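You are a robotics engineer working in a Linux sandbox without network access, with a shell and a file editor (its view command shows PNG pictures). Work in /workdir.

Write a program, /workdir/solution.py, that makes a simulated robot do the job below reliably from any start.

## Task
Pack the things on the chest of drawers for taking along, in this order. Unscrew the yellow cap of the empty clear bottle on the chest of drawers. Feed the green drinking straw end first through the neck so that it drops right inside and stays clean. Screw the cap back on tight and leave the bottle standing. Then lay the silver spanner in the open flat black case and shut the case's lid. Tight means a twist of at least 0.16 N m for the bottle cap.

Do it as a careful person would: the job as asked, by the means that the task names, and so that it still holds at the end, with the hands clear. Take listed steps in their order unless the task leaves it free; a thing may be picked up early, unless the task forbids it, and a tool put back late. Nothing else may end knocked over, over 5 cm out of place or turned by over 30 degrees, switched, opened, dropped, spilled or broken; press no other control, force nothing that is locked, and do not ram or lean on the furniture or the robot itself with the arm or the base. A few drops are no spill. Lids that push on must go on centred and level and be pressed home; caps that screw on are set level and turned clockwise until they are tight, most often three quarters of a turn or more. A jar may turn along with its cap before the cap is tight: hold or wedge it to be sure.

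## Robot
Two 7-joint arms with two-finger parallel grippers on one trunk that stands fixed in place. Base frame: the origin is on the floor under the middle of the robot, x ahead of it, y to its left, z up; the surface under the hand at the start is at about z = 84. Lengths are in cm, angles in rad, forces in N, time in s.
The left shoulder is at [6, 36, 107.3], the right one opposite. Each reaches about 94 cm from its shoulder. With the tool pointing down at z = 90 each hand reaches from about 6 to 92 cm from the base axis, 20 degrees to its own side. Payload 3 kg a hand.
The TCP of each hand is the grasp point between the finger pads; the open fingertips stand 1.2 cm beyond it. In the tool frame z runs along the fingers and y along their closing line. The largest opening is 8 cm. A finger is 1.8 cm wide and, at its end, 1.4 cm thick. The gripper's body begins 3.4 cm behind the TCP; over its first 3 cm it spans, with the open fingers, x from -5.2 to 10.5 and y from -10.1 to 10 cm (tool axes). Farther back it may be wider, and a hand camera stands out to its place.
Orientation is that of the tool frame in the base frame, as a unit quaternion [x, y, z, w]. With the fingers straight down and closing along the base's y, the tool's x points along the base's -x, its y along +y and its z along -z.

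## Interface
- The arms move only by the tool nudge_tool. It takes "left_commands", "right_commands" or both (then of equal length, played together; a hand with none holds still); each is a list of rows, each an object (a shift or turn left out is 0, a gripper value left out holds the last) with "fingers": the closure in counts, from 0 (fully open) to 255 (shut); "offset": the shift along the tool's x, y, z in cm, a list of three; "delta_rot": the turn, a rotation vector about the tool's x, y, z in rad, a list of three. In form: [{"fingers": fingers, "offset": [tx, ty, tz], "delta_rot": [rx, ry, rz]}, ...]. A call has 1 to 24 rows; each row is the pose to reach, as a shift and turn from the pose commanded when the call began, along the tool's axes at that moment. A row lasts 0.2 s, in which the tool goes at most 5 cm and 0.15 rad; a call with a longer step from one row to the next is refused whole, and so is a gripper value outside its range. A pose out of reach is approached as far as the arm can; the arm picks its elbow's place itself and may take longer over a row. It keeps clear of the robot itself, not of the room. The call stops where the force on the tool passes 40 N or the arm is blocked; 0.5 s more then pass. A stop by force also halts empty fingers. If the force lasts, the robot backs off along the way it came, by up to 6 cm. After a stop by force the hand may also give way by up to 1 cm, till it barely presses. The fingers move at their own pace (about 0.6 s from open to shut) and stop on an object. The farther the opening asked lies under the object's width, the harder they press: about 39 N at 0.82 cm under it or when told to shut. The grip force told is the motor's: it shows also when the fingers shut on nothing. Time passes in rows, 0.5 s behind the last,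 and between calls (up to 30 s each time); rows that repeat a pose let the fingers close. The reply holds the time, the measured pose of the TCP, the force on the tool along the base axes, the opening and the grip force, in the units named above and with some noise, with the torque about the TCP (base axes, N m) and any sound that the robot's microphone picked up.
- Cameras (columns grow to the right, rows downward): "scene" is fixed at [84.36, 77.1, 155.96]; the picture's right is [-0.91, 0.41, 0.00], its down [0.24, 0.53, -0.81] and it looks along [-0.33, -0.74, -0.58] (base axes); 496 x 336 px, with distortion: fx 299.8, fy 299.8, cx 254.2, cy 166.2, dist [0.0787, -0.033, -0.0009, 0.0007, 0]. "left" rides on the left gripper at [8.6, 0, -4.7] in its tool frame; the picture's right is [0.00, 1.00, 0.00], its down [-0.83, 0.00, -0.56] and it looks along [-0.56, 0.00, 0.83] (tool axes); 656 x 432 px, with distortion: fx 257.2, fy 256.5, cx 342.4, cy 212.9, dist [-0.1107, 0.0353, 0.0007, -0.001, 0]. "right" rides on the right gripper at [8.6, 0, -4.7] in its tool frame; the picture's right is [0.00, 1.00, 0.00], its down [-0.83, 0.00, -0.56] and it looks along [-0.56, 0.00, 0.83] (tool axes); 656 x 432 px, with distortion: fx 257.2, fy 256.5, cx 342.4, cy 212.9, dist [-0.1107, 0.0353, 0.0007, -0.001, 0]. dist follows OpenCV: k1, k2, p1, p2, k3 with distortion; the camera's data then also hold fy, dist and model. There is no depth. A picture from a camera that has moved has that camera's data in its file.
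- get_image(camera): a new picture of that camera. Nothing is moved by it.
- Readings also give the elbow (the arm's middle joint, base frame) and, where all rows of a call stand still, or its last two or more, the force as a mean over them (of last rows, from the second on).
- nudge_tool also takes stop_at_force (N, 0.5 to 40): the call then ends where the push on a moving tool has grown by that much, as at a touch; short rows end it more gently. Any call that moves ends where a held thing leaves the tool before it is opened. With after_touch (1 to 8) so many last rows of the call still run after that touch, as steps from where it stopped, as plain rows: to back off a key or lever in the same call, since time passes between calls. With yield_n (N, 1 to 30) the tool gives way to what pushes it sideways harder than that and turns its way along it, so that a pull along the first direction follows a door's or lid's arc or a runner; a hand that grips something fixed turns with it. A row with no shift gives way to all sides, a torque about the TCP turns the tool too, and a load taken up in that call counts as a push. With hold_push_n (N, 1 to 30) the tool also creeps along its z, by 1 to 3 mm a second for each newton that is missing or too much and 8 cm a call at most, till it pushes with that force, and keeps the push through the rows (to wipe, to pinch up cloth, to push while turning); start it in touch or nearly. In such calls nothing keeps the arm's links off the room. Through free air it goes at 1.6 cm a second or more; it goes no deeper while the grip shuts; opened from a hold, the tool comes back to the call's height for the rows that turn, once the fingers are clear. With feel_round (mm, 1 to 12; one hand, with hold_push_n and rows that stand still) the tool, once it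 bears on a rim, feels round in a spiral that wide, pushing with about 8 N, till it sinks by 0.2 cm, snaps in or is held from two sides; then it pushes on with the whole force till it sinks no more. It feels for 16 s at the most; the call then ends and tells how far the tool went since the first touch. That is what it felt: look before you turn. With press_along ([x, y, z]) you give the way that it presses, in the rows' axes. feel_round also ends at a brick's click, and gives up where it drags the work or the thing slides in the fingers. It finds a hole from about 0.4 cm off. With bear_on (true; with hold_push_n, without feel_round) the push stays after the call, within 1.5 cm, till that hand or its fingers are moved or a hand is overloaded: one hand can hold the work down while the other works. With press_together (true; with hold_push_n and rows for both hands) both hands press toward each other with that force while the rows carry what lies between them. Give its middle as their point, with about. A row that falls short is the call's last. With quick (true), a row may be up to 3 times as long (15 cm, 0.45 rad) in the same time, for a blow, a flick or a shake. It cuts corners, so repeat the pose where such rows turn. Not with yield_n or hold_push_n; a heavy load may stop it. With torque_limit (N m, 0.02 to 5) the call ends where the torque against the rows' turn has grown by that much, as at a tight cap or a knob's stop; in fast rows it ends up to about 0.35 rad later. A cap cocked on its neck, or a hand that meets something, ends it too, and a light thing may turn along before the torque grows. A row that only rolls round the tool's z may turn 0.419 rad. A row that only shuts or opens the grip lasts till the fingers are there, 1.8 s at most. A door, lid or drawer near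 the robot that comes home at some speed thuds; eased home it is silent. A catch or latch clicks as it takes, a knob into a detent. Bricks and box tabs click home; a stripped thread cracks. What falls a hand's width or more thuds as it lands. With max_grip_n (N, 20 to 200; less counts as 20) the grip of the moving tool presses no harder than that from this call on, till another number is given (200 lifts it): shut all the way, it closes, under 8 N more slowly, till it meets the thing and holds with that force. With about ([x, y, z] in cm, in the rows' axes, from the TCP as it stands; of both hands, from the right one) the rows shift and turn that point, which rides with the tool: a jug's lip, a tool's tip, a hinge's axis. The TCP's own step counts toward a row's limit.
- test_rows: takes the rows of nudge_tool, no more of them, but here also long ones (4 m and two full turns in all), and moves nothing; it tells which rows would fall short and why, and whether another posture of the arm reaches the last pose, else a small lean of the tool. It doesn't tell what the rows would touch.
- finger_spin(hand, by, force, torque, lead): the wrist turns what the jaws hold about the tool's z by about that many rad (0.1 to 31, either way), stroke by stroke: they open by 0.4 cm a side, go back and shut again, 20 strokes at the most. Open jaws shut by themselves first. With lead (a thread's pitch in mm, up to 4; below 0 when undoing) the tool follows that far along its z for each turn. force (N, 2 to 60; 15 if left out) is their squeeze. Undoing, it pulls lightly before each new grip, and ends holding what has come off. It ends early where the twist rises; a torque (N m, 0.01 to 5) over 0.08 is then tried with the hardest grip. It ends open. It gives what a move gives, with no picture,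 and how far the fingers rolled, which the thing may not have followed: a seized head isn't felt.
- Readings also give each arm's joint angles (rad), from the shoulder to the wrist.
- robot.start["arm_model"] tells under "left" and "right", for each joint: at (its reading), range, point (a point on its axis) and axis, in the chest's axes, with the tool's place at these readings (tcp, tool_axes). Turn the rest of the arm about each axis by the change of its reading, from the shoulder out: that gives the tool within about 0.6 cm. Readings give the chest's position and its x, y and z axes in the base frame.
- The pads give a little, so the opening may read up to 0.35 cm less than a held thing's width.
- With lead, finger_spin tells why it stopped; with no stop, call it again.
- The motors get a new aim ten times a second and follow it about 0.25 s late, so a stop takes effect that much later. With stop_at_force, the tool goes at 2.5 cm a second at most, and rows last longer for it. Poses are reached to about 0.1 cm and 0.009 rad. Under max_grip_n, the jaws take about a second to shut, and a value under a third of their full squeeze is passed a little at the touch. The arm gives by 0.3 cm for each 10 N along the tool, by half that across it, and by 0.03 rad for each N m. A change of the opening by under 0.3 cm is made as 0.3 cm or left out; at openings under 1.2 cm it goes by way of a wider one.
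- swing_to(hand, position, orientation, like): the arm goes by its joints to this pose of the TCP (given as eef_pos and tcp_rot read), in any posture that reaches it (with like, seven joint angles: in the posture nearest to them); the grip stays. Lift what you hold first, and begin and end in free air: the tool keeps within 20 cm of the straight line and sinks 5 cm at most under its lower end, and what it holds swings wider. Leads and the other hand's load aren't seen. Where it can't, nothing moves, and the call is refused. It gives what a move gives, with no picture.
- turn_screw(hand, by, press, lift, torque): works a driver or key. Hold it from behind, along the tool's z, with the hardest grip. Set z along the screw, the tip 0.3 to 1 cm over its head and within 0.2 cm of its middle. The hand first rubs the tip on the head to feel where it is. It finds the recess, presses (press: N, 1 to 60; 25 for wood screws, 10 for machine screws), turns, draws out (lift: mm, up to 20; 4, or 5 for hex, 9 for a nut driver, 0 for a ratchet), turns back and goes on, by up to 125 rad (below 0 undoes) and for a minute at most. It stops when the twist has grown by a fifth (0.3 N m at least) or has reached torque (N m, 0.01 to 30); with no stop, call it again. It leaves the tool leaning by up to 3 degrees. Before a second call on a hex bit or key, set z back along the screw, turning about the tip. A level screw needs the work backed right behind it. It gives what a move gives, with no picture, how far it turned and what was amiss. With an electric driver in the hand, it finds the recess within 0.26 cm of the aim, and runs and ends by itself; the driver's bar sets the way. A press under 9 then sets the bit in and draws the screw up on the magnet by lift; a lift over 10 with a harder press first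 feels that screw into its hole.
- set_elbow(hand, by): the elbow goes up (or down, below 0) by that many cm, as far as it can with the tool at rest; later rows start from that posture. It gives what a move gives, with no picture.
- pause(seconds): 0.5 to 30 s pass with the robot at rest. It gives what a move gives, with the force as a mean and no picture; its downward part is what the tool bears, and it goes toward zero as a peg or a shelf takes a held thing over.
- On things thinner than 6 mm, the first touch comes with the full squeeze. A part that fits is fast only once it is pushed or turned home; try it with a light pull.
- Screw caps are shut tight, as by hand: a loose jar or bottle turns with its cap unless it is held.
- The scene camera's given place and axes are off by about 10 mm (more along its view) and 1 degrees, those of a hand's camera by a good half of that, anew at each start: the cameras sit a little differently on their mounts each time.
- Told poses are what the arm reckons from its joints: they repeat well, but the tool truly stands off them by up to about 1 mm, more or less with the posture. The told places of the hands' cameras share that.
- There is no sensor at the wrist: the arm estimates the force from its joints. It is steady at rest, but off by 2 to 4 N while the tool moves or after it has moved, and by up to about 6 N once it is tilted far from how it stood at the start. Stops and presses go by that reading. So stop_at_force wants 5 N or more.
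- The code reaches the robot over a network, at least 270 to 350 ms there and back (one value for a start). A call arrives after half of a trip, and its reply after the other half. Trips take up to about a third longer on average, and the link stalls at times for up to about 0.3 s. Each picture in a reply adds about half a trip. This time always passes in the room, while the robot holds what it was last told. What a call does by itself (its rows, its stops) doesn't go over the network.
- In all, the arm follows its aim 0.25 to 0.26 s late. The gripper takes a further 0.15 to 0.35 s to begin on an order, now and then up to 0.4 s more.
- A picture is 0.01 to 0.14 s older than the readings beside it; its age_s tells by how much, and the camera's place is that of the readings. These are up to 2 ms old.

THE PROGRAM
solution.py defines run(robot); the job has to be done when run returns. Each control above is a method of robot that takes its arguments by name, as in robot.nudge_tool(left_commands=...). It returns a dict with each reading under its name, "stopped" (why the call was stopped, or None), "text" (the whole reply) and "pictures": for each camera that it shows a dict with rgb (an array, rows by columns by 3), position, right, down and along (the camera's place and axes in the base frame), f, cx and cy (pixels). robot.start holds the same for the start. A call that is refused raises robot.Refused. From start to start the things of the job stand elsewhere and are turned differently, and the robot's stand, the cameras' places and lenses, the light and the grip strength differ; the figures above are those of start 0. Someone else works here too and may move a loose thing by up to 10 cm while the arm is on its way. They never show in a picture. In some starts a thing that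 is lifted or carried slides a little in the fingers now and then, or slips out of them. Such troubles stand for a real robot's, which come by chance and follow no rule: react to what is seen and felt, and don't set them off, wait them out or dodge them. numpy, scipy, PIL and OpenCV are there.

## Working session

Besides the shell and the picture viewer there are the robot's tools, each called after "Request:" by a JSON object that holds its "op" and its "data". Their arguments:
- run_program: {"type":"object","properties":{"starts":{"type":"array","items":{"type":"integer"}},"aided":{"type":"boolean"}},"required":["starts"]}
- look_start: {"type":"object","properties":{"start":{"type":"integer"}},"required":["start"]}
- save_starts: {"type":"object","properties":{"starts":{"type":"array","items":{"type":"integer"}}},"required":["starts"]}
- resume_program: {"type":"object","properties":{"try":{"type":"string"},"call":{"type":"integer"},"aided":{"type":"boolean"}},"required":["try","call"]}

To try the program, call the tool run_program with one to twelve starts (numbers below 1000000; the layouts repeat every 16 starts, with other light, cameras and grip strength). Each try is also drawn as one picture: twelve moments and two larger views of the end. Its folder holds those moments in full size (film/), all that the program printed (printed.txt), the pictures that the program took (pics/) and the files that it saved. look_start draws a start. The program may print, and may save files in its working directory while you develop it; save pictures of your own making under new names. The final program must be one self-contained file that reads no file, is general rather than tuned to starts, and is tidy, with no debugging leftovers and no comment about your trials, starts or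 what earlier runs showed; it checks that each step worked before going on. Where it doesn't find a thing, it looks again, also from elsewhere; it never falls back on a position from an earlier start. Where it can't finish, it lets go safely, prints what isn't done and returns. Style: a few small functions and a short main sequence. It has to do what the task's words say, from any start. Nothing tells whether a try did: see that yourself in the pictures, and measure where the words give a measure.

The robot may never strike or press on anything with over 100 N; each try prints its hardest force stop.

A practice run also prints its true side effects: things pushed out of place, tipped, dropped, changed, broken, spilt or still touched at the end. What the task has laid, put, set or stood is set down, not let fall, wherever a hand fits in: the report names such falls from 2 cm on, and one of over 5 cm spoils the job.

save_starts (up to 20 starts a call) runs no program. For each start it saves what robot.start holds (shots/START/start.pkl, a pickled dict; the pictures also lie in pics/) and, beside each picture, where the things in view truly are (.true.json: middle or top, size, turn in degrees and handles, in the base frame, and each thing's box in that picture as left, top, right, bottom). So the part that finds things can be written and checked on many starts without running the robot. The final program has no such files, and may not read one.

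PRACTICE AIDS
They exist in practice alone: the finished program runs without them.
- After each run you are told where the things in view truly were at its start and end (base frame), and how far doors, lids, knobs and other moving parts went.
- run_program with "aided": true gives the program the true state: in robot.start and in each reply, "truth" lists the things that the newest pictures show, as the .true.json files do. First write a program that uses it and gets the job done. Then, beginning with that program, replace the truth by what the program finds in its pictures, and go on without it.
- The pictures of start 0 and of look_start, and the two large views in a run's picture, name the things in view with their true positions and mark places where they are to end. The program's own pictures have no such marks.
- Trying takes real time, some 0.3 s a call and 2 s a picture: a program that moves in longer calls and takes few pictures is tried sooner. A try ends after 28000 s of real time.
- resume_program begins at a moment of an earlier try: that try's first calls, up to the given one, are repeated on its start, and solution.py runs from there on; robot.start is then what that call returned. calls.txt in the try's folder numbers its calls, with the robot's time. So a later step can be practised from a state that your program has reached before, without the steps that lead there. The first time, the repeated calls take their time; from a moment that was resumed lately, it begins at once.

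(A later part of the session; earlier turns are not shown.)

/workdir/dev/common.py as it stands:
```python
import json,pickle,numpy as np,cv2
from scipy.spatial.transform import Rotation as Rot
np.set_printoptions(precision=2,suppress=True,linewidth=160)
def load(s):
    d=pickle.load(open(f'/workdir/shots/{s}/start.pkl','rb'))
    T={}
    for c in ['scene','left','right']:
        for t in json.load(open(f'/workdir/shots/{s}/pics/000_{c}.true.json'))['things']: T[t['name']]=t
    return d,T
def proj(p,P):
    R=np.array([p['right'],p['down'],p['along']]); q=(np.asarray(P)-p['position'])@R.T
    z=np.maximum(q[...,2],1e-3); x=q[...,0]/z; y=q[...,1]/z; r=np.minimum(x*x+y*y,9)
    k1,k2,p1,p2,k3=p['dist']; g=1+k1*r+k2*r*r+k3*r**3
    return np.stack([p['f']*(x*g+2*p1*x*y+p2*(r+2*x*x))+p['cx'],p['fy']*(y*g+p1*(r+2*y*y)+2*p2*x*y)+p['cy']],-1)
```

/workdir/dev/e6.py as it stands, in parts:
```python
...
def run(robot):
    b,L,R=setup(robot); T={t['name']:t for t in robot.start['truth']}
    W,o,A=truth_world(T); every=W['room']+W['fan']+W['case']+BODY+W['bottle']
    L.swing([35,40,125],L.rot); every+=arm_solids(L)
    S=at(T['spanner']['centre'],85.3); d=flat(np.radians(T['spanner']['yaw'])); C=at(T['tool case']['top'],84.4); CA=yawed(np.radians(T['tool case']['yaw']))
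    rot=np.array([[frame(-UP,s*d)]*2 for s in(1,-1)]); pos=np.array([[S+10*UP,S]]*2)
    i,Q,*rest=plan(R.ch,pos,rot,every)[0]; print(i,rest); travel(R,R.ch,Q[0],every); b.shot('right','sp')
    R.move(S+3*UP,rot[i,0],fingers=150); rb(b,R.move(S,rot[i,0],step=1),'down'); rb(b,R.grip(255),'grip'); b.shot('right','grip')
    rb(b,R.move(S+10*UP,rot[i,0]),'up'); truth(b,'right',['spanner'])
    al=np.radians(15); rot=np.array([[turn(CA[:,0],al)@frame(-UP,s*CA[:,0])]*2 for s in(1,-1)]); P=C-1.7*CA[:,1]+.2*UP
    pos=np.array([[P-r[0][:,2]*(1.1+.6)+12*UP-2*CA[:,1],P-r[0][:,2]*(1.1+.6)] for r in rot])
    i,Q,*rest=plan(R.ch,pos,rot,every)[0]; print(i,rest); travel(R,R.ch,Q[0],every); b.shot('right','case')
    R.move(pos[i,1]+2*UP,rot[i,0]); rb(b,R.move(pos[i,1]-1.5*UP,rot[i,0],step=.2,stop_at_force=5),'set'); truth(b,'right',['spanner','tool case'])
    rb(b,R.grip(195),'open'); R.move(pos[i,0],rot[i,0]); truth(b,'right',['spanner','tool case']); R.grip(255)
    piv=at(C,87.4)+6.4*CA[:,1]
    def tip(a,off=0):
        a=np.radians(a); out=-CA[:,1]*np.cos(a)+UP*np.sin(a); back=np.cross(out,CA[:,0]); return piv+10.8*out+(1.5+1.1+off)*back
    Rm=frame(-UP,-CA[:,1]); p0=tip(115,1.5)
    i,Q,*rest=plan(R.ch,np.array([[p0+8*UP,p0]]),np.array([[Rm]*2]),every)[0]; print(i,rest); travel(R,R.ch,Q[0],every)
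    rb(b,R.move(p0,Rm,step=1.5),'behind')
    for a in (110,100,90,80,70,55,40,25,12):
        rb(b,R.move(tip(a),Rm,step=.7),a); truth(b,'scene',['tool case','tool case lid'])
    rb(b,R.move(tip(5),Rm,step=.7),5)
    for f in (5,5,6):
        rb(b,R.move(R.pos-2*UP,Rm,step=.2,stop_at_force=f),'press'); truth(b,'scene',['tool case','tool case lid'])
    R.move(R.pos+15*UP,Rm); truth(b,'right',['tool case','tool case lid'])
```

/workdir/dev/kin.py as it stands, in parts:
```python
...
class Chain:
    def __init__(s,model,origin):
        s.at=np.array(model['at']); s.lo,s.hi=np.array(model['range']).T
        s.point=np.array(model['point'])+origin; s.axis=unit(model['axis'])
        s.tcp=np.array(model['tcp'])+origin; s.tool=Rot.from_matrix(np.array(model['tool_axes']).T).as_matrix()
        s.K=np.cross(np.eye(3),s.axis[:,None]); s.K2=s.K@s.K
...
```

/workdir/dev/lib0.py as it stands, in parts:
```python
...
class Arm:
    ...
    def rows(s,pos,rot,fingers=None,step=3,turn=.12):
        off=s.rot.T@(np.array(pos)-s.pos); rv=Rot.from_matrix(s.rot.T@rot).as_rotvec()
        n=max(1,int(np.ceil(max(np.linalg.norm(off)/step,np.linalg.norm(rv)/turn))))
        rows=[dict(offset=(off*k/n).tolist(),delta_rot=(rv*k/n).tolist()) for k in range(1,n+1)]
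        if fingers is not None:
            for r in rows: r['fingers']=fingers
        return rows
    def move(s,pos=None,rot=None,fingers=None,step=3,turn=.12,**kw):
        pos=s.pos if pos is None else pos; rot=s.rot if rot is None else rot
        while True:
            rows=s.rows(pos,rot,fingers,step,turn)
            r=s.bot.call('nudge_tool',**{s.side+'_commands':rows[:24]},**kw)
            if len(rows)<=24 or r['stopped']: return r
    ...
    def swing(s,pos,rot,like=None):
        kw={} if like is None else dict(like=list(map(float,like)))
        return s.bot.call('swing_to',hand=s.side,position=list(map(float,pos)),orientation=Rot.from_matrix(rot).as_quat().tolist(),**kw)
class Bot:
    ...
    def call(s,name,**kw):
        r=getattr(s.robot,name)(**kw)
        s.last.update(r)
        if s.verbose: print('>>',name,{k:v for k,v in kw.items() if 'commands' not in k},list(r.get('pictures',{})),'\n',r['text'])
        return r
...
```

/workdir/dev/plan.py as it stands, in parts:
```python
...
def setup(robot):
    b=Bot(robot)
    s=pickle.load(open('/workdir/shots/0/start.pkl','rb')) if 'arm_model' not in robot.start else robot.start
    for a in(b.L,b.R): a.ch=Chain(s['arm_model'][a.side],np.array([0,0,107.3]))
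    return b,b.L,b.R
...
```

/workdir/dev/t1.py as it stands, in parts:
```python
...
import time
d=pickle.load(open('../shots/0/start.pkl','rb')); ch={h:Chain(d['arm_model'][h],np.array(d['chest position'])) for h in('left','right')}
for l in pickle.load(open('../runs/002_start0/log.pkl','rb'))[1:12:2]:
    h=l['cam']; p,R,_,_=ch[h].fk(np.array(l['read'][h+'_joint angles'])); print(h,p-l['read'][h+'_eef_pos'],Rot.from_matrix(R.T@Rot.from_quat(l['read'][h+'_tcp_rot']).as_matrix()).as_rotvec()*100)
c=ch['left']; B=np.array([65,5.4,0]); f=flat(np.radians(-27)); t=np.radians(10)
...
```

View /workdir/dev/s.png

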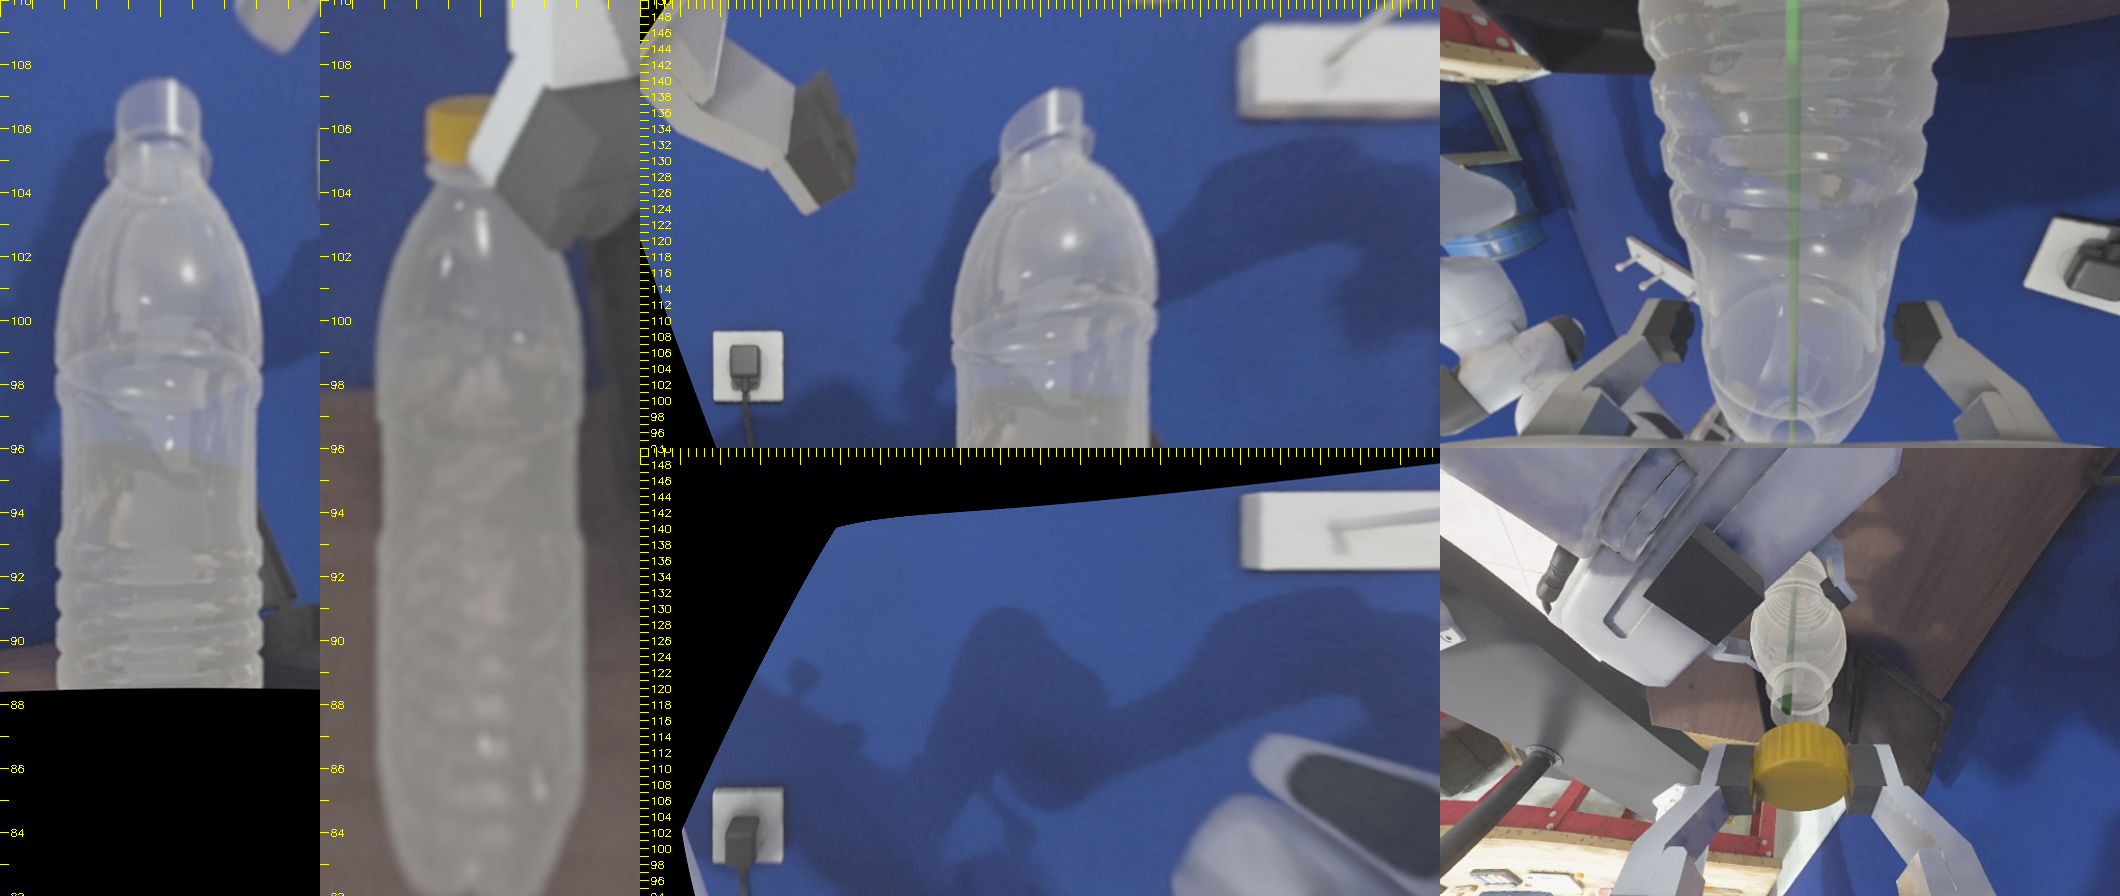

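```bash
mkdir -p /workdir/src; cd /workdir/src; cat > a_geo.py <<'E'
"""Put a straw into a bottle and a spanner into a case, with two arms.

The left hand holds the bottle while the right one works the cap. Lengths are in cm, in the base frame.
The place of a thing on the chest of drawers is (x, y, heading).
"""
import itertools
from functools import cached_property

import cv2
import numpy as np
from scipy.ndimage import map_coordinates
from scipy.optimize import least_squares
from scipy.spatial.transform import Rotation as Rot

UP = np.array([0., 0., 1.])
RNG = np.random.default_rng(0)

TOP = 84.0
CHEST = np.array([22.2, 39.5])
CASE = np.array([9.5, 6.25])
RIM, LID_LENGTH, LID_DEPTH, LID_OPEN = TOP + 3.4, 12.5, 1.5, np.radians(115)
NECK, CAP = TOP + 22.4, TOP + 21.95
STRAW_LENGTH, SPANNER_LENGTH = 21.4, 13.9
FINGERTIP = 1.2


class Trouble(Exception):
    """A step did not go as it should."""


def check(condition, words):
    if not condition:
        raise Trouble(words)


# ---------------------------------------------------------------- geometry

def norm(v):
    return np.linalg.norm(v, axis=-1)


def unit(v):
    return np.asarray(v, float) / norm(v)[..., None]


def flat(heading):
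    return np.stack([np.cos(heading), np.sin(heading), 0. * heading], -1)


def bearing(v):
    return np.arctan2(v[..., 1], v[..., 0])


def at(place, z):
    return np.array([place[0], place[1], z])


def frame(z, x):
    """Axes with this z, and with their x as near to the given one as can be."""
    y = unit(np.cross(z, x))
    z = unit(z) + 0 * y
    return np.stack([np.cross(y, z), y, z], -1)


def yawed(heading):
    return frame(UP, flat(heading))


def turned(axis, angle):
    return Rot.from_rotvec(np.multiply(axis, angle)).as_matrix()


def grid(*values):
    return np.array(list(itertools.product(*values)), float)


def placed(points, places):
    """Where the (x, y) points of a model lie when it stands at each of these places."""
    x, y, heading = np.moveaxis(places, -1, 0)[..., None]
    c, s = np.cos(heading), np.sin(heading)
    return np.stack([x + c * points[:, 0] - s * points[:, 1], y + s * points[:, 0] + c * points[:, 1]], -1)


def climb(score, starts, step, keep=6, rounds=14, tries=40):
    """Improve the best starts by ever smaller random steps; gives the best result and its score."""
    values = np.concatenate([score(part) for part in np.array_split(starts, 1 + len(starts) // 4000)])
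    best = starts[np.argsort(-values)[:keep]]
    for shrink in .75 ** np.arange(rounds):
        noise = RNG.normal(size=(len(best), tries, starts.shape[1]))
        noise[:, 0] = 0
        trial = best[:, None] + shrink * np.multiply(step, noise)
        values = score(trial.reshape(-1, starts.shape[1])).reshape(len(best), tries)
        best = trial[np.arange(len(best)), values.argmax(1)]
    return best[values.max(1).argmax()], values.max()


# ---------------------------------------------------------------- shapes of the things

def solid(centre, half=(0, 0, 0), radius=0., axes=np.eye(3)):
    """A box, grown all round by a radius."""
    return np.array(centre, float), np.array(half, float), radius, axes


def gap(centres, radii, solids):
    """The least distance between a set of balls and the solids."""
    least = np.full(centres.shape[:-2], 99.)
    for centre, half, radius, axes in solids:
        over = np.abs((centres - centre) @ axes) - half
        distance = norm(np.maximum(over, 0)) + np.minimum(over.max(-1), 0)
        least = np.minimum(least, (distance - radii - radius).min(-1))
    return least


def chest_solids(place):
    """The chest, the wall behind it and the hooks high on that wall."""
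    axes = yawed(place[2])
    wall = at(place, 0) + (CHEST[0] + 2) * axes[:, 0]
    return [solid(at(place, TOP / 2), (*CHEST, TOP / 2), 0, axes),
            solid(wall + axes @ [50, 0, 100], (50, 200, 200), 0, axes),
            solid(wall + 141 * UP, (7, 200, 7), 0, axes)]


def fan_solids(place):
    """The fan's foot and head, and the socket on the wall near it."""
    axes = yawed(place[2])
    return [solid(at(place, TOP), (7, 7, 1), 4, axes), solid(at(place, TOP + 26.5), radius=18),
            solid(at(place, TOP + 20) + 21 * axes[:, 0], (4.5, 23, 5), 0, axes)]


def bottle_solids(place):
    return [solid(at(place, TOP + 8.5), (0, 0, 8), 3.2), solid(at(place, NECK - 3), (0, 0, 2), 1.7)]


def lid_frame(place, angle):
    """The middle of the hinge, and axes along the hinge, out to the lid's edge and into the lid."""
    along, back, _ = yawed(place[2]).T
    out = np.sin(angle) * UP - np.cos(angle) * back
    return at(place, RIM) + 6.4 * back, np.stack([along, out, np.cross(along, out)], -1)


def lid_solids(place, angle):
    hinge, axes = lid_frame(place, angle)
    return [solid(hinge + axes @ [0, LID_LENGTH / 2, -LID_DEPTH / 2], (CASE[0], LID_LENGTH / 2, LID_DEPTH / 2), 0, axes)]


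def tray_solids(place):
    axes = yawed(place[2])
    walls = [((side * (CASE[0] - .2), 0, 0), (.2, CASE[1], 3.4)) for side in (1, -1)]
    walls += [((0, side * (CASE[1] - .2), 0), (CASE[0], .2, 3.4)) for side in (1, -1)]
    return [solid(at(place, TOP) + axes @ centre, half, 0, axes) for centre, half in walls]


def rod_solids(place, length, radius):
    return [solid(at(place, TOP), (length / 2, 0, 0), radius, yawed(place[2]))]


TRUNK = [solid((0, 0, 110), (0, 0, 50), 6), solid((4, 0, 70), (14, 50, 4))]
HAND = np.array([(0, y, z, 2.15) for y in np.linspace(-8.2, 8.2, 7) for z in (-5.5, -8.6)]
                + [(-4.2, 0, -6.2, 2.1), (9.3, 0, -6.3, 2.5), (5.5, 0, -8.3, 1.4), (0, 7, -12.5, 2.5),
                   (0, -7, -12.5, 2.5), (0, 0, -13.5, 4.8), (0, 0, -19, 5), (0, 0, -25, 5)])
LINK_RADII = np.array([9, 10, 7, 6.5, 5, 5, 5, 5.5, 5.5])


def finger_balls(width):
    return np.array([(0, side * (width / 2 + r), z, r) for side in (1, -1) for z, r in ((.45, .72), (-1, 1), (-2.5, 1.25))])


def carried(balls, pos, rot):
    """Centres and radii of balls that ride with a tool."""
    return pos[..., None, :] + balls[:, :3] @ rot.swapaxes(-1, -2), balls[:, 3]


# ---------------------------------------------------------------- kinematics

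class Chain:
    """The joints of an arm; every method takes many postures at once."""

    def __init__(self, model, origin):
        self.rest = np.array(model['at'])
        self.low, self.high = np.array(model['range']).T
        self.points = np.array([*model['point'], model['tcp']]) + origin
        self.axes = unit(np.array(model['axis']))
        self.tool = Rot.from_matrix(np.transpose(model['tool_axes'])).as_matrix()
        self.skew = np.cross(np.eye(3), self.axes[:, None])

    def forward(self, q):
        """The tool's place and axes, and the joints' points and axes."""
        change = (q - self.rest)[..., None, None]
        turns = np.eye(3) + np.sin(change) * self.skew + (1 - np.cos(change)) * (self.skew @ self.skew)
        rot, pos, points, axes = np.eye(3), self.points[0] + np.zeros(q.shape[:-1] + (3,)), [], []
        for i, link in enumerate(np.diff(self.points, axis=0)):
            rot = rot @ turns[..., i, :, :]
            points.append(pos)
            axes.append(rot @ self.axes[i])
            pos = pos + rot @ link
        return pos, rot @ self.tool, np.stack(points, -2), np.stack(axes, -2)

    def inverse(self, pos, rot, q, steps, margin):
        """Postures near q for these tool poses, and which of them get there."""
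        for _ in range(steps):
            p, r, points, axes = self.forward(q)
            error = np.hstack([(pos - p) / 30, Rot.from_matrix(rot @ r.swapaxes(1, 2)).as_rotvec()])
            jacobian = np.concatenate([np.cross(axes, p[:, None] - points) / 30, axes], -1)
            aim = error * np.minimum(1, .5 / (norm(error) + 1e-9))[:, None]
            move = jacobian @ np.linalg.solve(jacobian.swapaxes(1, 2) @ jacobian + 2e-3 * np.eye(6), aim[..., None])
            q = np.clip(q + move[..., 0], self.low + margin, self.high - margin)
        return q, norm(error) < 5e-3

    def link_balls(self, q):
        pos, rot, points, axes = self.forward(q)
        shoulder, elbow, wrist, side = points[..., 0, :], points[..., 3, :], points[..., 5, :], axes[..., 5, :]
        back = unit(elbow - wrist)
        forearm = [wrist + b * back + s * side for b, s in ((28, 0), (20, 0), (16, 8), (8, 8), (0, 8), (0, 0))]
        return np.stack([(shoulder + elbow) / 2, elbow, *forearm, (wrist + pos - 20.7 * rot[..., 2]) / 2], -2), LINK_RADII
E
cat > b_arm.py <<'E'


# ---------------------------------------------------------------- arms

NOTHING = np.zeros((0, 4))


class Arm:
    def __init__(self, cell, side):
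        self.cell, self.side = cell, side
        self.chain = Chain(cell.read['arm_model'][side], np.array(cell.read['chest position']))
        self.shoulder = self.chain.points[1]
        self.load = NOTHING
        self.mount = np.zeros(6)

    def reading(self, name):
        return np.array(self.cell.read[f'{self.side}_{name}'])

    pos = property(lambda self: self.reading('eef_pos'))
    rot = property(lambda self: Rot.from_quat(self.reading('tcp_rot')).as_matrix())
    q = property(lambda self: self.reading('joint angles'))
    width = property(lambda self: float(self.reading('width')))

    def balls(self, q):
        """Balls that cover the arm and its hand in this posture."""
        hand = carried(np.vstack([HAND, finger_balls(self.width)]), *self.chain.forward(q)[:2])
        return [np.concatenate(parts) for parts in zip(hand, self.chain.link_balls(q))]

    def solids(self, q):
        return [solid(centre, radius=radius) for centre, radius in zip(*self.balls(q))]

    def hand_gap(self, pos, rot, solids, width, near=()):
        """The room round the hand; the fingers need less of it, and may touch the near solids."""
        own = [solid(self.shoulder - 15 * UP, (0, 0, 15), 10)]
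        body = gap(*carried(HAND, pos, rot), [*solids, *near, *own])
        fingers = gap(*carried(np.vstack([finger_balls(width), self.load]), pos, rot), solids)
        return np.where(fingers < 0, fingers, np.minimum(body, fingers + 2))

    def plan(self, paths, solids, cost=0., width=8., near=(), enough=3.):
        """Choose among tool paths, each a list of (position, axes); gives its index and postures, or None."""
        pos, rot = (np.array([[pose[i] for pose in path] for path in paths]) for i in (0, 1))
        cost = cost + np.zeros(len(paths))
        room = np.minimum(self.hand_gap(pos, rot, solids, width, near).min(1), enough)
        room[norm(pos - 18 * rot[..., 2] - self.shoulder).max(1) > 83] = 0
        index = np.array([i for i in np.argsort(cost - room) if room[i] > .2][:90], int)
        if not len(index):
            return None
        seeds = self.chain.rest + RNG.normal(size=(max(5, 60 // len(index)), len(index), 7)) * [.7, .5, .7, .5, 1.5, .8, 1.5]
        seeds[0] = self.q
        index = np.tile(index, len(seeds))
        q, reached = self.chain.inverse(pos[index, 0], rot[index, 0], seeds.reshape(-1, 7), 45, .15)
        postures = [q]
        for k in range(1, pos.shape[1]):
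            q, good = self.chain.inverse(pos[index, k], rot[index, k], q, 8, .05)
            postures.append(q)
            reached &= good
        postures = np.stack(postures, 1)
        room = np.minimum(room[index], gap(*self.chain.link_balls(postures), [*solids, *near]).min(1))
        slack = np.minimum(postures - self.chain.low, self.chain.high - postures).min((1, 2))
        effort = .25 * np.abs(postures[:, 0] - self.q).sum(1) + .15 * np.abs(postures[:, 0] - self.chain.rest)[:, :5].sum(1)
        score = np.where(reached & (room > .2), room + 6 * np.minimum(slack, .4) - effort - cost[index], -np.inf)
        best = score.argmax()
        return (index[best], postures[best]) if np.isfinite(score[best]) else None

    def route(self, goal, solids):
        """Postures from here to the goal, by way of two others where the straight way is not free."""
        start, width = self.q, self.width

        def postures(ways):
            knots = np.clip(ways.reshape(-1, 2, 7), self.chain.low + .1, self.chain.high - .1).swapaxes(0, 1)
            knots = [start + 0 * knots[0], *knots, goal + 0 * knots[0]]
            legs = [np.linspace(a, b, 9, axis=1)[:, 1:] for a, b in zip(knots, knots[1:])]
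            return np.concatenate([knots[0][:, None], *legs], 1)

        def room(q):
            pos, rot = self.chain.forward(q)[:2]
            return np.minimum(self.hand_gap(pos, rot, solids, width), gap(*self.chain.link_balls(q), solids))

        def lack(q):
            free = room(q)
            need = np.minimum(np.minimum(free[:, :1] + np.arange(25), free[:, -1:] + np.arange(25)[::-1]), 4)
            short = np.maximum(need - free, 0).max(1)
            return short + .2 * self.cell.overhang(self.chain.forward(q)[0]).max(1) * bool(len(self.load))

        def score(ways):
            q = postures(ways)
            return -lack(q) - .6 * norm(np.diff(q, axis=1)).sum(1)

        straight = np.linspace(start, goal, 4)[1:3].reshape(1, 14)
        if lack(postures(straight))[0] < .5:
            return postures(straight)[0], [24]
        bends = RNG.normal(size=(80, 7)) * np.linspace(0, .8, 80)[:, None]
        way = postures(climb(score, straight + np.tile(bends, 2), .2, keep=2, rounds=5, tries=16)[0])
        free = room(way)[0]
        check(free.min() > min(free[0], free[-1], .8) - .5, f'no free way for the {self.side} arm')
        return way[0], [8, 16, 24]

    def travel(self, goal):
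        """Go through free air to a posture."""
        if np.abs(goal - self.q).max() < .02:
            return
        postures, knots = self.route(goal, self.cell.solids(self))
        here = 0
        while here < knots[-1]:
            knot = min(k for k in knots if k > here)
            hops = sorted({min(here + n, knot) for n in (24, 12, 6, 3)}, reverse=True)
            here = next((k for k in hops if self.swing(postures[k])), None) or self.creep(postures, hops[-1])
        self.move(*self.chain.forward(goal)[:2], skip=True)

    def swing(self, q):
        pos, rot = self.chain.forward(q)[:2]
        try:
            reply = self.cell.call('swing_to', hand=self.side, position=pos.tolist(),
                                   orientation=Rot.from_matrix(rot).as_quat().tolist(), like=q.tolist())
        except self.cell.robot.Refused:
            return False
        check(not reply['stopped'], reply['stopped'])
        return True

    def creep(self, postures, k):
        self.move(*self.chain.forward(postures[k])[:2])
        return k

    def follow(self, path, step=2.5, fingers=None, **options):
        """Go in straight lines through these poses; gives the last reply."""
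        poses, (pos, rot) = [], (self.pos, self.rot)
        for next_pos, next_rot in path:
            turn = Rot.from_matrix(next_rot @ rot.T).as_rotvec()
            count = int(max(norm(next_pos - pos) / step, norm(turn) / .12)) + 1
            poses += [(pos + (next_pos - pos) * k / count, turned(turn, k / count) @ rot) for k in range(1, count + 1)]
            pos, rot = next_pos, next_rot
        grip = {} if fingers is None else {'fingers': fingers}
        for first in range(0, len(poses), 24):
            rows = [{'offset': ((pos - self.pos) @ self.rot).tolist(), **grip,
                     'delta_rot': Rot.from_matrix(self.rot.T @ rot).as_rotvec().tolist()} for pos, rot in poses[first:first + 24]]
            reply = self.cell.call('nudge_tool', **{f'{self.side}_commands': rows}, **options)
            if reply['stopped']:
                check('stop_at_force' in options, reply['stopped'])
                break
        return reply

    def move(self, pos, rot=None, skip=False, **options):
        if not skip or norm(pos - self.pos) > 1:
            return self.follow([(pos, self.rot if rot is None else rot)], **options)

    def touch(self, pos, force=5):
        """Go slowly toward a point; tells whether something was met on the way."""
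        return bool(self.move(pos, step=.2, stop_at_force=force)['stopped'])

    def grip(self, closure, **options):
        self.cell.call('nudge_tool', **{f'{self.side}_commands': [{'fingers': closure}]}, **options)
        return self.width

    def picture(self):
        return self.cell.picture(self.side)

    def look(self, target, side=0., rise=1.1, roll=0., distance=36., avoid=()):
        """Bring the camera to about this bearing, height angle, roll and distance from a point."""
        wish = np.array([bearing(self.shoulder - target) + side, rise, roll, distance])
        misses = RNG.normal(size=(150, 4)) * np.linspace(0, 2, 150)[:, None]
        paths = [[camera_pose(target, *view)] for view in wish + misses * [.4, .17, .4, distance / 10]]
        choice = self.plan(paths, [*self.cell.solids(self), *avoid], 1.5 * norm(misses), self.width, enough=6)
        check(choice, f'no place for the {self.side} camera')
        self.travel(choice[1][0])
        return self.picture()

    def park(self):
        """Get out of the other arm's way."""
        places = grid((20, 30), (40, 50, 60), (128, 138), (-.8, 0, .8))
        paths = [[(np.array([x, y * np.sign(self.shoulder[1]), z]), frame(-UP, -flat(heading)))] for x, y, z, heading in places]
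        choice = self.plan(paths, self.cell.solids(self), .1 * (places[:, 0] - places[:, 1]), self.width, enough=10)
        check(choice, f'no place to park the {self.side} arm')
        self.travel(choice[1][0])


def camera_pose(target, heading, rise, roll, distance):
    """The tool pose in which the hand's camera looks at a point."""
    along = -np.cos(rise) * flat(heading) - np.sin(rise) * UP
    camera = turned(along, roll) @ frame(along, np.sin(rise) * flat(heading) - np.cos(rise) * UP)
    rot = camera @ frame(np.array([-.56, 0, .83]), np.array([1., 0, 0])).T
    return target - distance * along - rot @ [8.6, 0, -4.7], rot
E
cat > c_see.py <<'E'


# ---------------------------------------------------------------- pictures

def ramp(value, low, high):
    return np.clip((value - low) / (high - low), 0, 1)


class View:
    """A picture with its camera; mount is the camera's turn and shift from where it is said to sit."""

    def __init__(self, picture, mount, robot_balls):
        self.rgb, self.mount, self.robot_balls = picture['rgb'], mount, robot_balls
        self.told_eye = np.array(picture['position'])
        self.told_axes = Rot.from_matrix(np.transpose([picture['right'], picture['down'], picture['along']])).as_matrix()
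        self.lens = np.array([[picture['f'], 0, picture['cx']], [0, picture['fy'], picture['cy']], [0, 0, 1]])
        self.dist = np.array(picture['dist'])
        self.wood = np.array([62., 51., 47.])
        self.cues = {}

    eye = property(lambda self: self.told_eye + self.told_axes @ self.mount[3:])
    axes = property(lambda self: self.told_axes @ turned(self.mount[:3], 1))

    def pixels(self, points):
        local = (points - self.eye) @ self.axes
        xy = local[..., :2] / np.maximum(local[..., 2:], .1)
        square = np.minimum((xy ** 2).sum(-1, keepdims=True), 4)
        k1, k2, p1, p2 = self.dist[:4]
        xy = xy * (1 + k1 * square + k2 * square ** 2 + 2 * (xy @ [p2, p1])[..., None]) + square * [p2, p1]
        return xy * self.lens.diagonal()[:2] + self.lens[:2, 2]

    def own_rays(self, pixels):
        xy = cv2.undistortPointsIter(np.float64(pixels).reshape(-1, 1, 2), self.lens, self.dist, None, None, (3, 30, 1e-6))
        return unit(np.insert(xy[:, 0], 2, 1, axis=1))

    def rays(self, cue):
        """Directions in which a cue shows."""
        rows, columns = np.nonzero(self.cue(cue) > .5)
        return self.own_rays(np.c_[columns, rows]) @ self.axes.T if len(rows) else np.zeros((0, 3))

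    def sample(self, image, points):
        return map_coordinates(image, np.moveaxis(self.pixels(points), -1, 0)[::-1], order=1)

    @cached_property
    def free(self):
        """1 where the robot is not in the picture."""
        height, width = self.rgb.shape[:2]
        rays = self.own_rays(grid(np.arange(1.5, height, 4), np.arange(1.5, width, 4))[:, ::-1]) @ self.told_axes.T
        toward, radii = self.robot_balls[0] - self.told_eye, self.robot_balls[1] + .3
        outside = norm(toward) > radii + 1
        hidden = (rays @ toward[outside].T > np.sqrt(norm(toward[outside]) ** 2 - radii[outside] ** 2)).any(1)
        return cv2.resize(np.float32(~hidden).reshape(height // 4, width // 4), (width, height))

    @cached_property
    def features(self):
        grey = cv2.createCLAHE(3, (6, 4)).apply(cv2.cvtColor(self.rgb, cv2.COLOR_RGB2GRAY))
        sift = cv2.SIFT_create(1500, contrastThreshold=.015, enable_precise_upscale=True)
        points, marks = sift.detectAndCompute(grey, np.uint8(self.free > .9))
        return self.own_rays([p.pt for p in points]), np.sqrt(marks / marks.sum(1, keepdims=True))

    def learn_wood(self, chest):
        """Take the colour of the chest's top in this picture as the measure of all colours."""
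        points = np.insert(placed(grid(np.arange(-21, 21), np.arange(-38, 38)), chest), 2, TOP, axis=1)
        points = points[self.sample(self.free * self.cue('brown'), points) > .5]
        if len(points) > 100:
            self.wood = np.array([np.median(self.sample(np.float32(self.rgb[..., i]), points)) for i in range(3)])
        self.cues = {}

    def cue(self, name):
        if name not in self.cues:
            smooth = cv2.GaussianBlur(np.float32(self.rgb), (0, 0), 1.5 if name in ('brown', 'black') else .6)
            self.cues[name] = np.float32(CUES[name](*np.log((smooth + 4) / (self.wood + 4)).transpose(2, 0, 1)))
        return self.cues[name]


CUES = {
    'brown': lambda r, g, b: ramp(r - b, -.2, -.1) * ramp(r - b, .4, .3) * ramp(g, .7, .4) * ramp(g, -.7, -.5),
    'blue': lambda r, g, b: ramp(b - r, .4, .7),
    'white': lambda r, g, b: ramp(np.minimum(r, b), .3, .7),
    'black': lambda r, g, b: ramp(r, -.35, -.65) * ramp(b - r, .7, .5) * ramp(b - r, .02, .16),
    'yellow': lambda r, g, b: ramp(np.minimum(r, g) - b, .35, .65) * ramp(r - g, .45, .3),
    'green': lambda r, g, b: ramp(g - np.maximum(r, b), .15, .45),
    'steel': lambda r, g, b: np.maximum(ramp(b - r, .08, .4), ramp(b, .15, .7)) * ramp(g - np.maximum(r, b), .25, .1),
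    'pale': lambda r, g, b: (r + g) / 2,
}


def calibrate(views):
    """The mount that makes the rays to the same marks in a hand's pictures meet."""
    pairs = []
    for (i, a), (j, b) in itertools.combinations(enumerate(views), 2):
        for best, second in cv2.BFMatcher().knnMatch(a.features[1], b.features[1], k=2):
            if best.distance < .8 * second.distance:
                pairs.append((i, j, a.features[0][best.queryIdx], b.features[0][best.trainIdx]))
    check(len(pairs) > 50, 'the pictures have too little in common')
    first, second, rays_a, rays_b = map(np.array, zip(*pairs))
    told_axes, told_eyes = np.array([v.told_axes for v in views]), np.array([v.told_eye for v in views])

    def misses(mount):
        axes, eyes = told_axes @ turned(mount[:3], 1), told_eyes + told_axes @ mount[3:]
        a, b = np.einsum('nij,nj->ni', axes[first], rays_a), np.einsum('nij,nj->ni', axes[second], rays_b)
        base = unit(eyes[second] - eyes[first])
        return 257 * (np.cross(base, a) * b).sum(1) / np.hypot(norm(np.cross(base, a)), norm(np.cross(base, b)))

    mount, usual = np.zeros(6), np.array([.01] * 3 + [1] * 3)
    for pixels in (8, 3, 1, .5):
        near = np.abs(misses(mount)) < 4 * pixels
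        fit = least_squares(lambda m: np.r_[misses(m)[near], .3 * m / usual], mount, loss='cauchy', f_scale=pixels, x_scale=usual)
        mount = fit.x
    return mount, (.5 * np.sqrt(np.linalg.inv(fit.jac.T @ fit.jac).diagonal()) / usual).max()


# ---------------------------------------------------------------- finding things

def layer(views, cue, z, middle, reach, fine):
    """What the views show of a cue on a level plane, as a function of (x, y); unseen places give NaN."""
    ticks = np.arange(-reach, reach, fine)
    points = np.stack([*np.meshgrid(middle[0] + ticks, middle[1] + ticks, indexing='ij'), np.full((len(ticks),) * 2, z)], -1)
    total = seen = 0
    for view in views:
        pixels = np.float32(view.pixels(points))
        shown = cv2.remap(np.dstack([view.cue(cue) * view.free, view.free]), pixels, None, cv2.INTER_LINEAR)
        total, seen = total + shown[..., 0], seen + shown[..., 1]
    image = np.where(seen > .5, total / np.maximum(seen, .5), np.nan)
    return lambda xy: map_coordinates(image, np.moveaxis((xy - middle[:2] + reach) / fine, -1, 0), order=1, cval=np.nan)


def match(views, model, places, step, fine):
    """The place, and its score, at which a model of (cue, height, points, weight) fits the views best."""
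    middle = (places.min(0) + places.max(0)) / 2
    reach = np.ptp(places[:, :2], axis=0).max() / 2 + max(norm(part[2]).max() for part in model) + 3
    layers = {key: layer(views, *key, middle, reach, fine) for key in {part[:2] for part in model}}

    def score(trial):
        return sum(weight * np.nan_to_num(layers[cue, z](placed(points, trial)), nan=.35).mean(-1)
                   for cue, z, points, weight in model)

    return climb(score, places, step)


def outline(half_x, half_y, count=7):
    along = np.linspace(-1, 1, count)
    return np.vstack([grid(along, (-1, 1)), grid((-1, 1), along[1:-1])]) * [half_x, half_y]


def ring(radius, count=16):
    return radius * flat(np.arange(count) * 2 * np.pi / count)[:, :2]


def rod_model(cue, length, half_width, flank):
    along = np.linspace(-1, 1, 15) * (length / 2 - .3)
    ends = np.array([length / 2 - .6, length / 2 - .2])
    return [(cue, TOP + .35, grid(along, (-half_width, half_width)), .75), (cue, TOP + .35, grid(along[::2], (-flank, flank)), -.75),
            (cue, TOP + .35, grid(np.r_[ends, -ends], (-half_width, half_width)), .25),
            (cue, TOP + .35, grid(np.r_[ends + .8, -ends - .8], (0,)), -.25)]


def case_model(angle):
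    hinge, axes = lid_frame(np.zeros(3), angle)
    edges = [hinge + axes @ [0, out, -deep] for out, deep in ((LID_LENGTH - .4, .2), (LID_LENGTH - .4, LID_DEPTH - .2), (6, .8))]
    tray = [('black', z, outline(*(CASE - .3), 5), .25) for z in (TOP + .5, RIM - .2)]
    return tray + [('black', z, grid(np.linspace(-9.1, 9.1, 5), (y,)), .5 / 3) for _, y, z in edges]


CHEST_MODEL = [('brown', TOP, outline(*(CHEST - 1), 12), 1), ('brown', TOP, outline(*(CHEST + 1), 12), -.6),
               ('brown', TOP, outline(*(CHEST - 8)), .5), ('blue', TOP, grid(CHEST[0] + np.array([3, 6]), range(-36, 37, 8)), 1)]
FAN_MODEL = [('white', TOP + 2, np.vstack([ring(9), ring(5, 8)]), 1), ('white', TOP + 2, ring(13), -.6)]
CAP_MODEL = [('yellow', CAP, np.vstack([ring(1.5), ring(.8, 8)]), 1), ('yellow', CAP, ring(3.5), -.5)]
STRAW_MODEL = rod_model('green', STRAW_LENGTH, .12, .9)
SPANNER_MODEL = rod_model('steel', SPANNER_LENGTH, .3, 1.7)
BOTTLE_PROFILE = np.array([(2.5, 3.15), (4, 3.15), (6, 3.15), (8.5, 3.15), (10.5, 3.03), (12, 3.03), (14, 3.17), (15.5, 3.17),
                           (16.8, 3), (18, 2.7), (19, 2.25), (19.8, 1.7)])


def bottle_contrast(views, places, blur):
    """How much paler it is just inside the bottle's outline than just outside, for each place."""
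    height, radius = BOTTLE_PROFILE.T
    slope = np.gradient(radius, height)
    total = seen = 0
    for view in views:
        toward = view.eye[:2] - places[:, :2]
        cosine = (radius + slope * (view.eye[2] - TOP - height)) / norm(toward)[:, None]
        around = bearing(toward)[:, None] + np.multiply.outer([1, -1], np.arccos(np.clip(cosine, -1, 1)))
        edge = places[:, None] * [1, 1, 0] + radius[:, None] * flat(around) + (TOP + height)[:, None] * UP
        outward = blur * unit(flat(around) - slope[:, None] * UP)
        weight = view.sample(view.free, edge) * (np.abs(cosine) < 1)
        step = view.sample(view.cue('pale'), edge - outward) - view.sample(view.cue('pale'), edge + outward)
        total, seen = total + (weight * np.tanh(step / .4)).sum((0, 2)), seen + weight.sum((0, 2))
    return total / (seen + 6)


def match_bottle(views, places):
    rough = climb(lambda trial: bottle_contrast(views, trial, .5), places, (.5, .5, 0), rounds=4, tries=20)[0]
    return climb(lambda trial: bottle_contrast(views, trial, .12), rough + RNG.normal(size=(200, 3)) * (.4, .4, 0), (.1, .1, 0), keep=2)
E
cat > /workdir/dev/t_chest.py <<'E'
import sys,time; sys.path.insert(0,'/workdir/dev')
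exec(''.join(open(f'/workdir/src/{n}.py').read() for n in('a_geo','b_arm','c_see')))
from common import load
class C: pass
for s in range(16):
    d,T=load(s); c=C(); c.read=d; arms=[Arm(c,x) for x in('left','right')]
    balls=[np.concatenate(p) for p in zip(*[a.balls(a.q) for a in arms])]
    t=time.time(); V=[View(d['pictures'][k],np.zeros(6),balls) for k in('left','right','scene')]
    pl,sc=match(V,CHEST_MODEL,grid(range(10,101,4),range(-70,71,4),np.radians(range(-96,97,6))),(2,2,.05),.6)
    a=np.radians(T['drinking straw']['yaw']-180); A=yawed(a); o=at(T['drinking straw']['centre'],0); tr=o+A@[11.15,-10,0]
    for v in V: v.learn_wood(pl)
    sp=np.insert(placed(grid(range(-14,15,2),range(-32,33,2)),pl),2,pl[2],axis=1)
    f,fs=match(V,FAN_MODEL,sp,(1,1,0),.6)
    print(s,((at(pl,0)-tr)@A)[:2].round(1),np.degrees(pl[2]-a).round(1),round(sc,2),'fan',((at(f,0)-o)@A)[:2].round(1),round(fs,2),round(time.time()-t,1),[v.wood.round() for v in V])
    if s in(1,7):
        cv2.imwrite(f'/workdir/dev/m{s%2+s//7}.png',np.hstack([cv2.resize(np.uint8(v.rgb[...,::-1]*(.4+.6*v.free[...,None])),(656,432)) for v in V]))
E
cd /workdir; python dev/t_chest.py; python -c "
import cv2,numpy as np
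cv2.imwrite('dev/s.png',(255*(np.vstack([cv2.imread('dev/m1.png'),cv2.imread('dev/m2.png')])/255)**.6).astype('uint8'))"
```

```text
0 [-0.7 -0.4] 0.4 1.59 fan [13.8 13.3] 0.67 0.4 [array([54., 43., 40.], dtype=float32), array([62., 49., 45.], dtype=float32), array([68., 53., 48.], dtype=float32)]
1 [ 0.1 -0.9] -0.7 1.66 fan [13.9 12.7] 0.64 0.3 [array([53., 45., 42.], dtype=float32), array([60., 49., 46.], dtype=float32), array([61., 49., 44.], dtype=float32)]
2 [  7.2 -45. ] 10.2 1.45 fan [  2.7 -60.6] 0.42 0.3 [array([47., 35., 31.], dtype=float32), array([58., 48., 46.], dtype=float32), array([51., 41., 38.], dtype=float32)]
3 [0.6 0.4] -0.1 1.51 fan [13.6 12.9] 0.62 0.4 [array([48., 38., 35.], dtype=float32), array([61., 54., 53.], dtype=float32), array([63., 55., 51.], dtype=float32)]
4 [ 0.3 -0.5] -0.6 1.62 fan [13.7 12.8] 0.64 0.3 [array([59., 47., 43.], dtype=float32), array([78., 64., 61.], dtype=float32), array([61., 51., 46.], dtype=float32)]
5 [-0.3 -0.2] -0.0 1.79 fan [13.4 13.4] 0.7 0.4 [array([67., 51., 45.], dtype=float32), array([75., 61., 54.], dtype=float32), array([76., 59., 53.], dtype=float32)]
6 [-0.4 -0. ] -0.0 1.68 fan [13.5 12.7] 0.61 0.4 [array([67., 52., 47.], dtype=float32), array([58., 47., 41.], dtype=float32), array([59., 48., 42.], dtype=float32)]
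7 [ -1.  -68.6] -0.8 1.31 fan [ 19. -82.] 0.59 0.4 [array([69., 54., 48.], dtype=float32), array([77., 59., 55.], dtype=float32), array([55., 44., 41.], dtype=float32)]
8 [-0.6  0.3] -0.3 1.57 fan [13.4 12.8] 0.69 0.4 [array([68., 54., 49.], dtype=float32), array([83., 67., 60.], dtype=float32), array([74., 59., 54.], dtype=float32)]
9 [ 17.  -29.1] 27.2 1.31 fan [ 16.2 -57.8] 0.4 0.3 [array([46., 39., 39.], dtype=float32), array([60., 50., 48.], dtype=float32), array([63., 51., 48.], dtype=float32)]
10 [ -3.7 -76.9] -2.4 1.31 fan [  19.  -107.6] 0.62 0.3 [array([62., 51., 47.]), array([62., 51., 47.]), array([68., 43., 41.], dtype=float32)]
11 [-1.1  0.4] 0.3 1.8 fan [13.3 13.5] 0.56 0.3 [array([49., 39., 37.], dtype=float32), array([63., 51., 47.], dtype=float32), array([59., 49., 45.], dtype=float32)]
12 [-0.8  0.6] -0.6 1.51 fan [13.1 14.1] 0.71 0.3 [array([54., 43., 41.], dtype=float32), array([59., 49., 47.], dtype=float32), array([59., 47., 45.], dtype=float32)]
13 [ 0.1 -0.5] -0.8 1.6 fan [14.5 13.1] 0.71 0.3 [array([53., 42., 38.], dtype=float32), array([64., 52., 47.], dtype=float32), array([74., 58., 53.], dtype=float32)]
14 [ 0.3 -1.1] 0.7 1.63 fan [14.3 12.8] 0.64 0.3 [array([65., 51., 48.], dtype=float32), array([66., 54., 50.], dtype=float32), array([62., 50., 46.], dtype=float32)]
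15 [-0.6  0.2] -0.1 1.65 fan [14.4 14.3] 0.61 0.4 [array([51., 41., 36.], dtype=float32), array([65., 53., 47.], dtype=float32), array([62., 47., 40.], dtype=float32)]
```

View /workdir/dev/s.png

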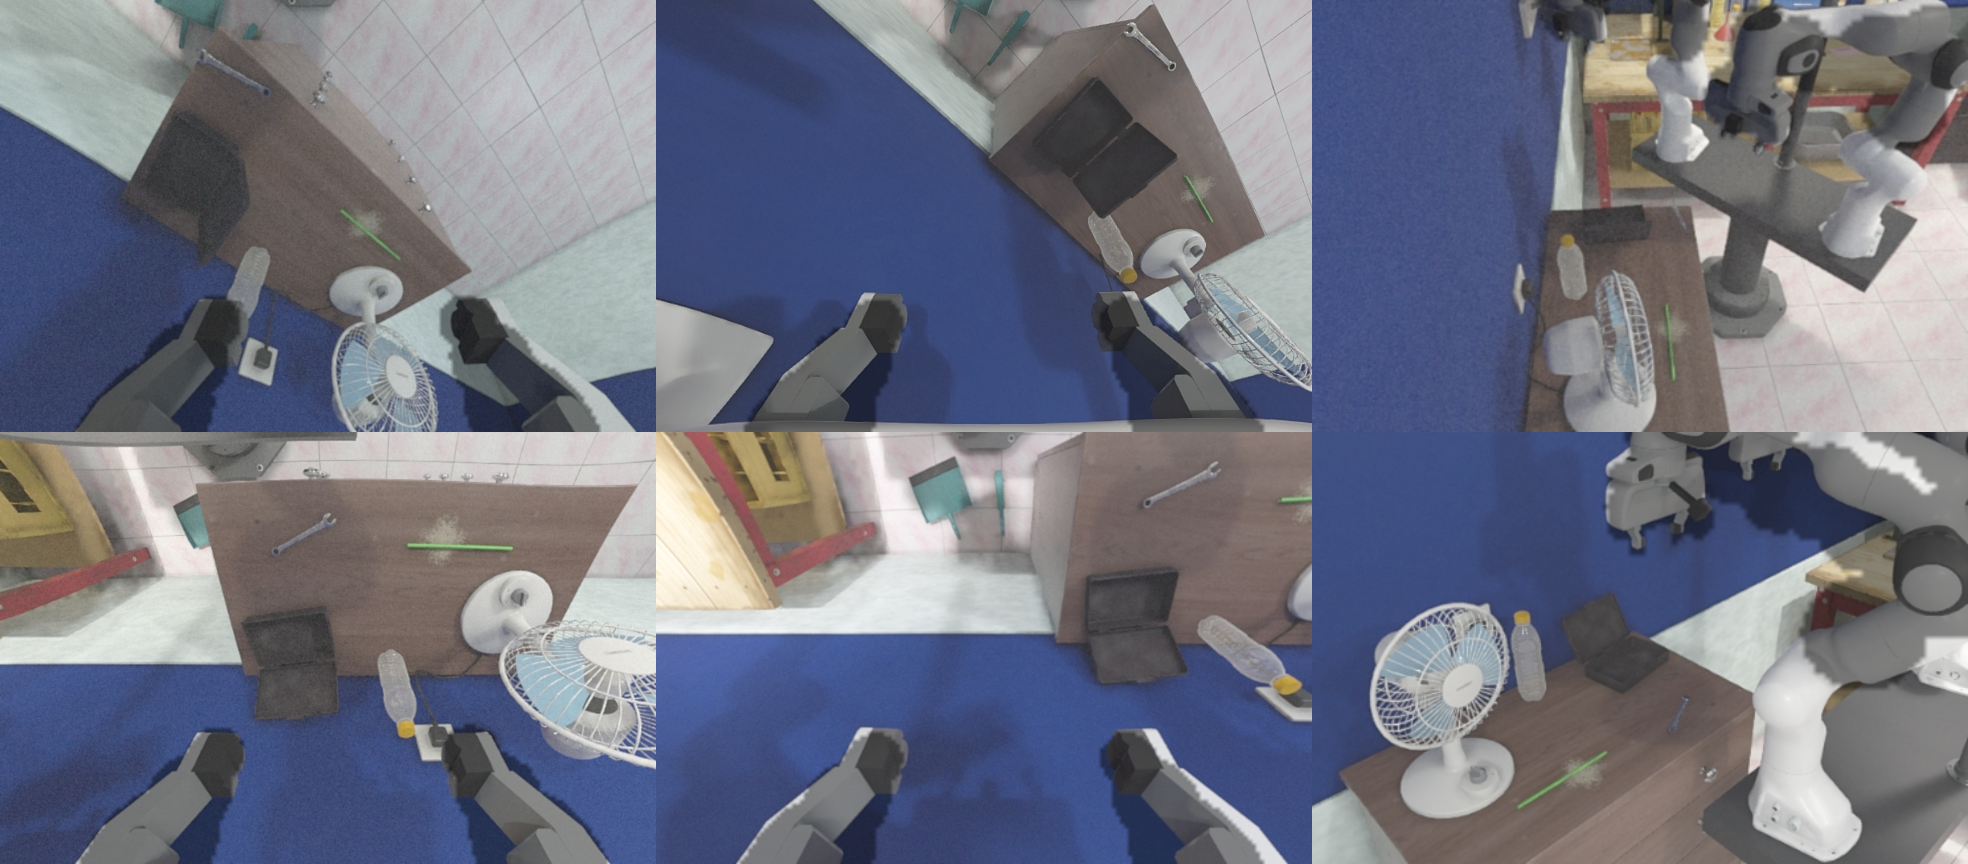

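```bash
cd /workdir; python - <<'E'
s=open('src/c_see.py').read()
s=s.replace("""CHEST_MODEL = [('brown', TOP, outline(*(CHEST - 1), 12), 1), ('brown', TOP, outline(*(CHEST + 1), 12), -.6),
               ('brown', TOP, outline(*(CHEST - 8)), .5), ('blue', TOP, grid(CHEST[0] + np.array([3, 6]), range(-36, 37, 8)), 1)]""",
"""CHEST_MODEL = [('brown', TOP, outline(*(CHEST - 1), 12), 1), ('brown', TOP, outline(*(CHEST + 1), 12), -.7),
               ('brown', TOP, grid(range(-18, 19, 6), range(-35, 36, 7)), 3),
               ('blue', TOP, grid(CHEST[0] + np.array([3, 6]), range(-36, 37, 8)), 1)]""")
open('src/c_see.py','w').write(s)
E
sed -i 's/,\[v.wood.round() for v in V\])/)/' dev/t_chest.py; python dev/t_chest.py
```

```text
0 [-1.1 -0.4] -0.1 3.18 fan [13.2 12.5] 0.66 0.4
1 [-0.5 -2.4] -1.3 3.03 fan [14.  12.7] 0.64 0.4
2 [ 0.4 -1.2] 0.3 3.22 fan [12.  11.8] 0.58 0.4
3 [0.1 0.3] -0.4 2.5 fan [13.5 13. ] 0.61 0.4
4 [-1.3 -0.9] -2.4 2.87 fan [13.7 12.7] 0.63 0.4
5 [-0.5 -0.2] 0.1 3.55 fan [13.5 13.3] 0.69 0.4
6 [-0.4  0.4] 0.4 3.32 fan [13.5 12.8] 0.62 0.4
7 [-0.6 -0.3] -0.2 3.27 fan [13.5 13.4] 0.8 0.4
8 [-0.8  0.4] 0.6 3.12 fan [13.2 12.8] 0.69 0.4
9 [-0.8 -0.9] -0.7 2.75 fan [13.4 13.4] 0.7 0.4
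10 [-0.6 -3.7] 0.8 2.79 fan [12.7 11.2] 0.68 0.4
11 [-1.2  0.4] 0.3 3.44 fan [13.3 13.5] 0.56 0.4
12 [-1.1  0.5] -0.1 3.03 fan [13.1 13.8] 0.71 0.4
13 [ 0.  -0.5] -0.7 3.41 fan [14.5 13.1] 0.72 0.4
14 [ 0.2 -1.2] 0.7 3.09 fan [14.3 12.8] 0.64 0.4
15 [-1.  -0.3] 0.7 3.39 fan [14.3 14.2] 0.61 0.4
```

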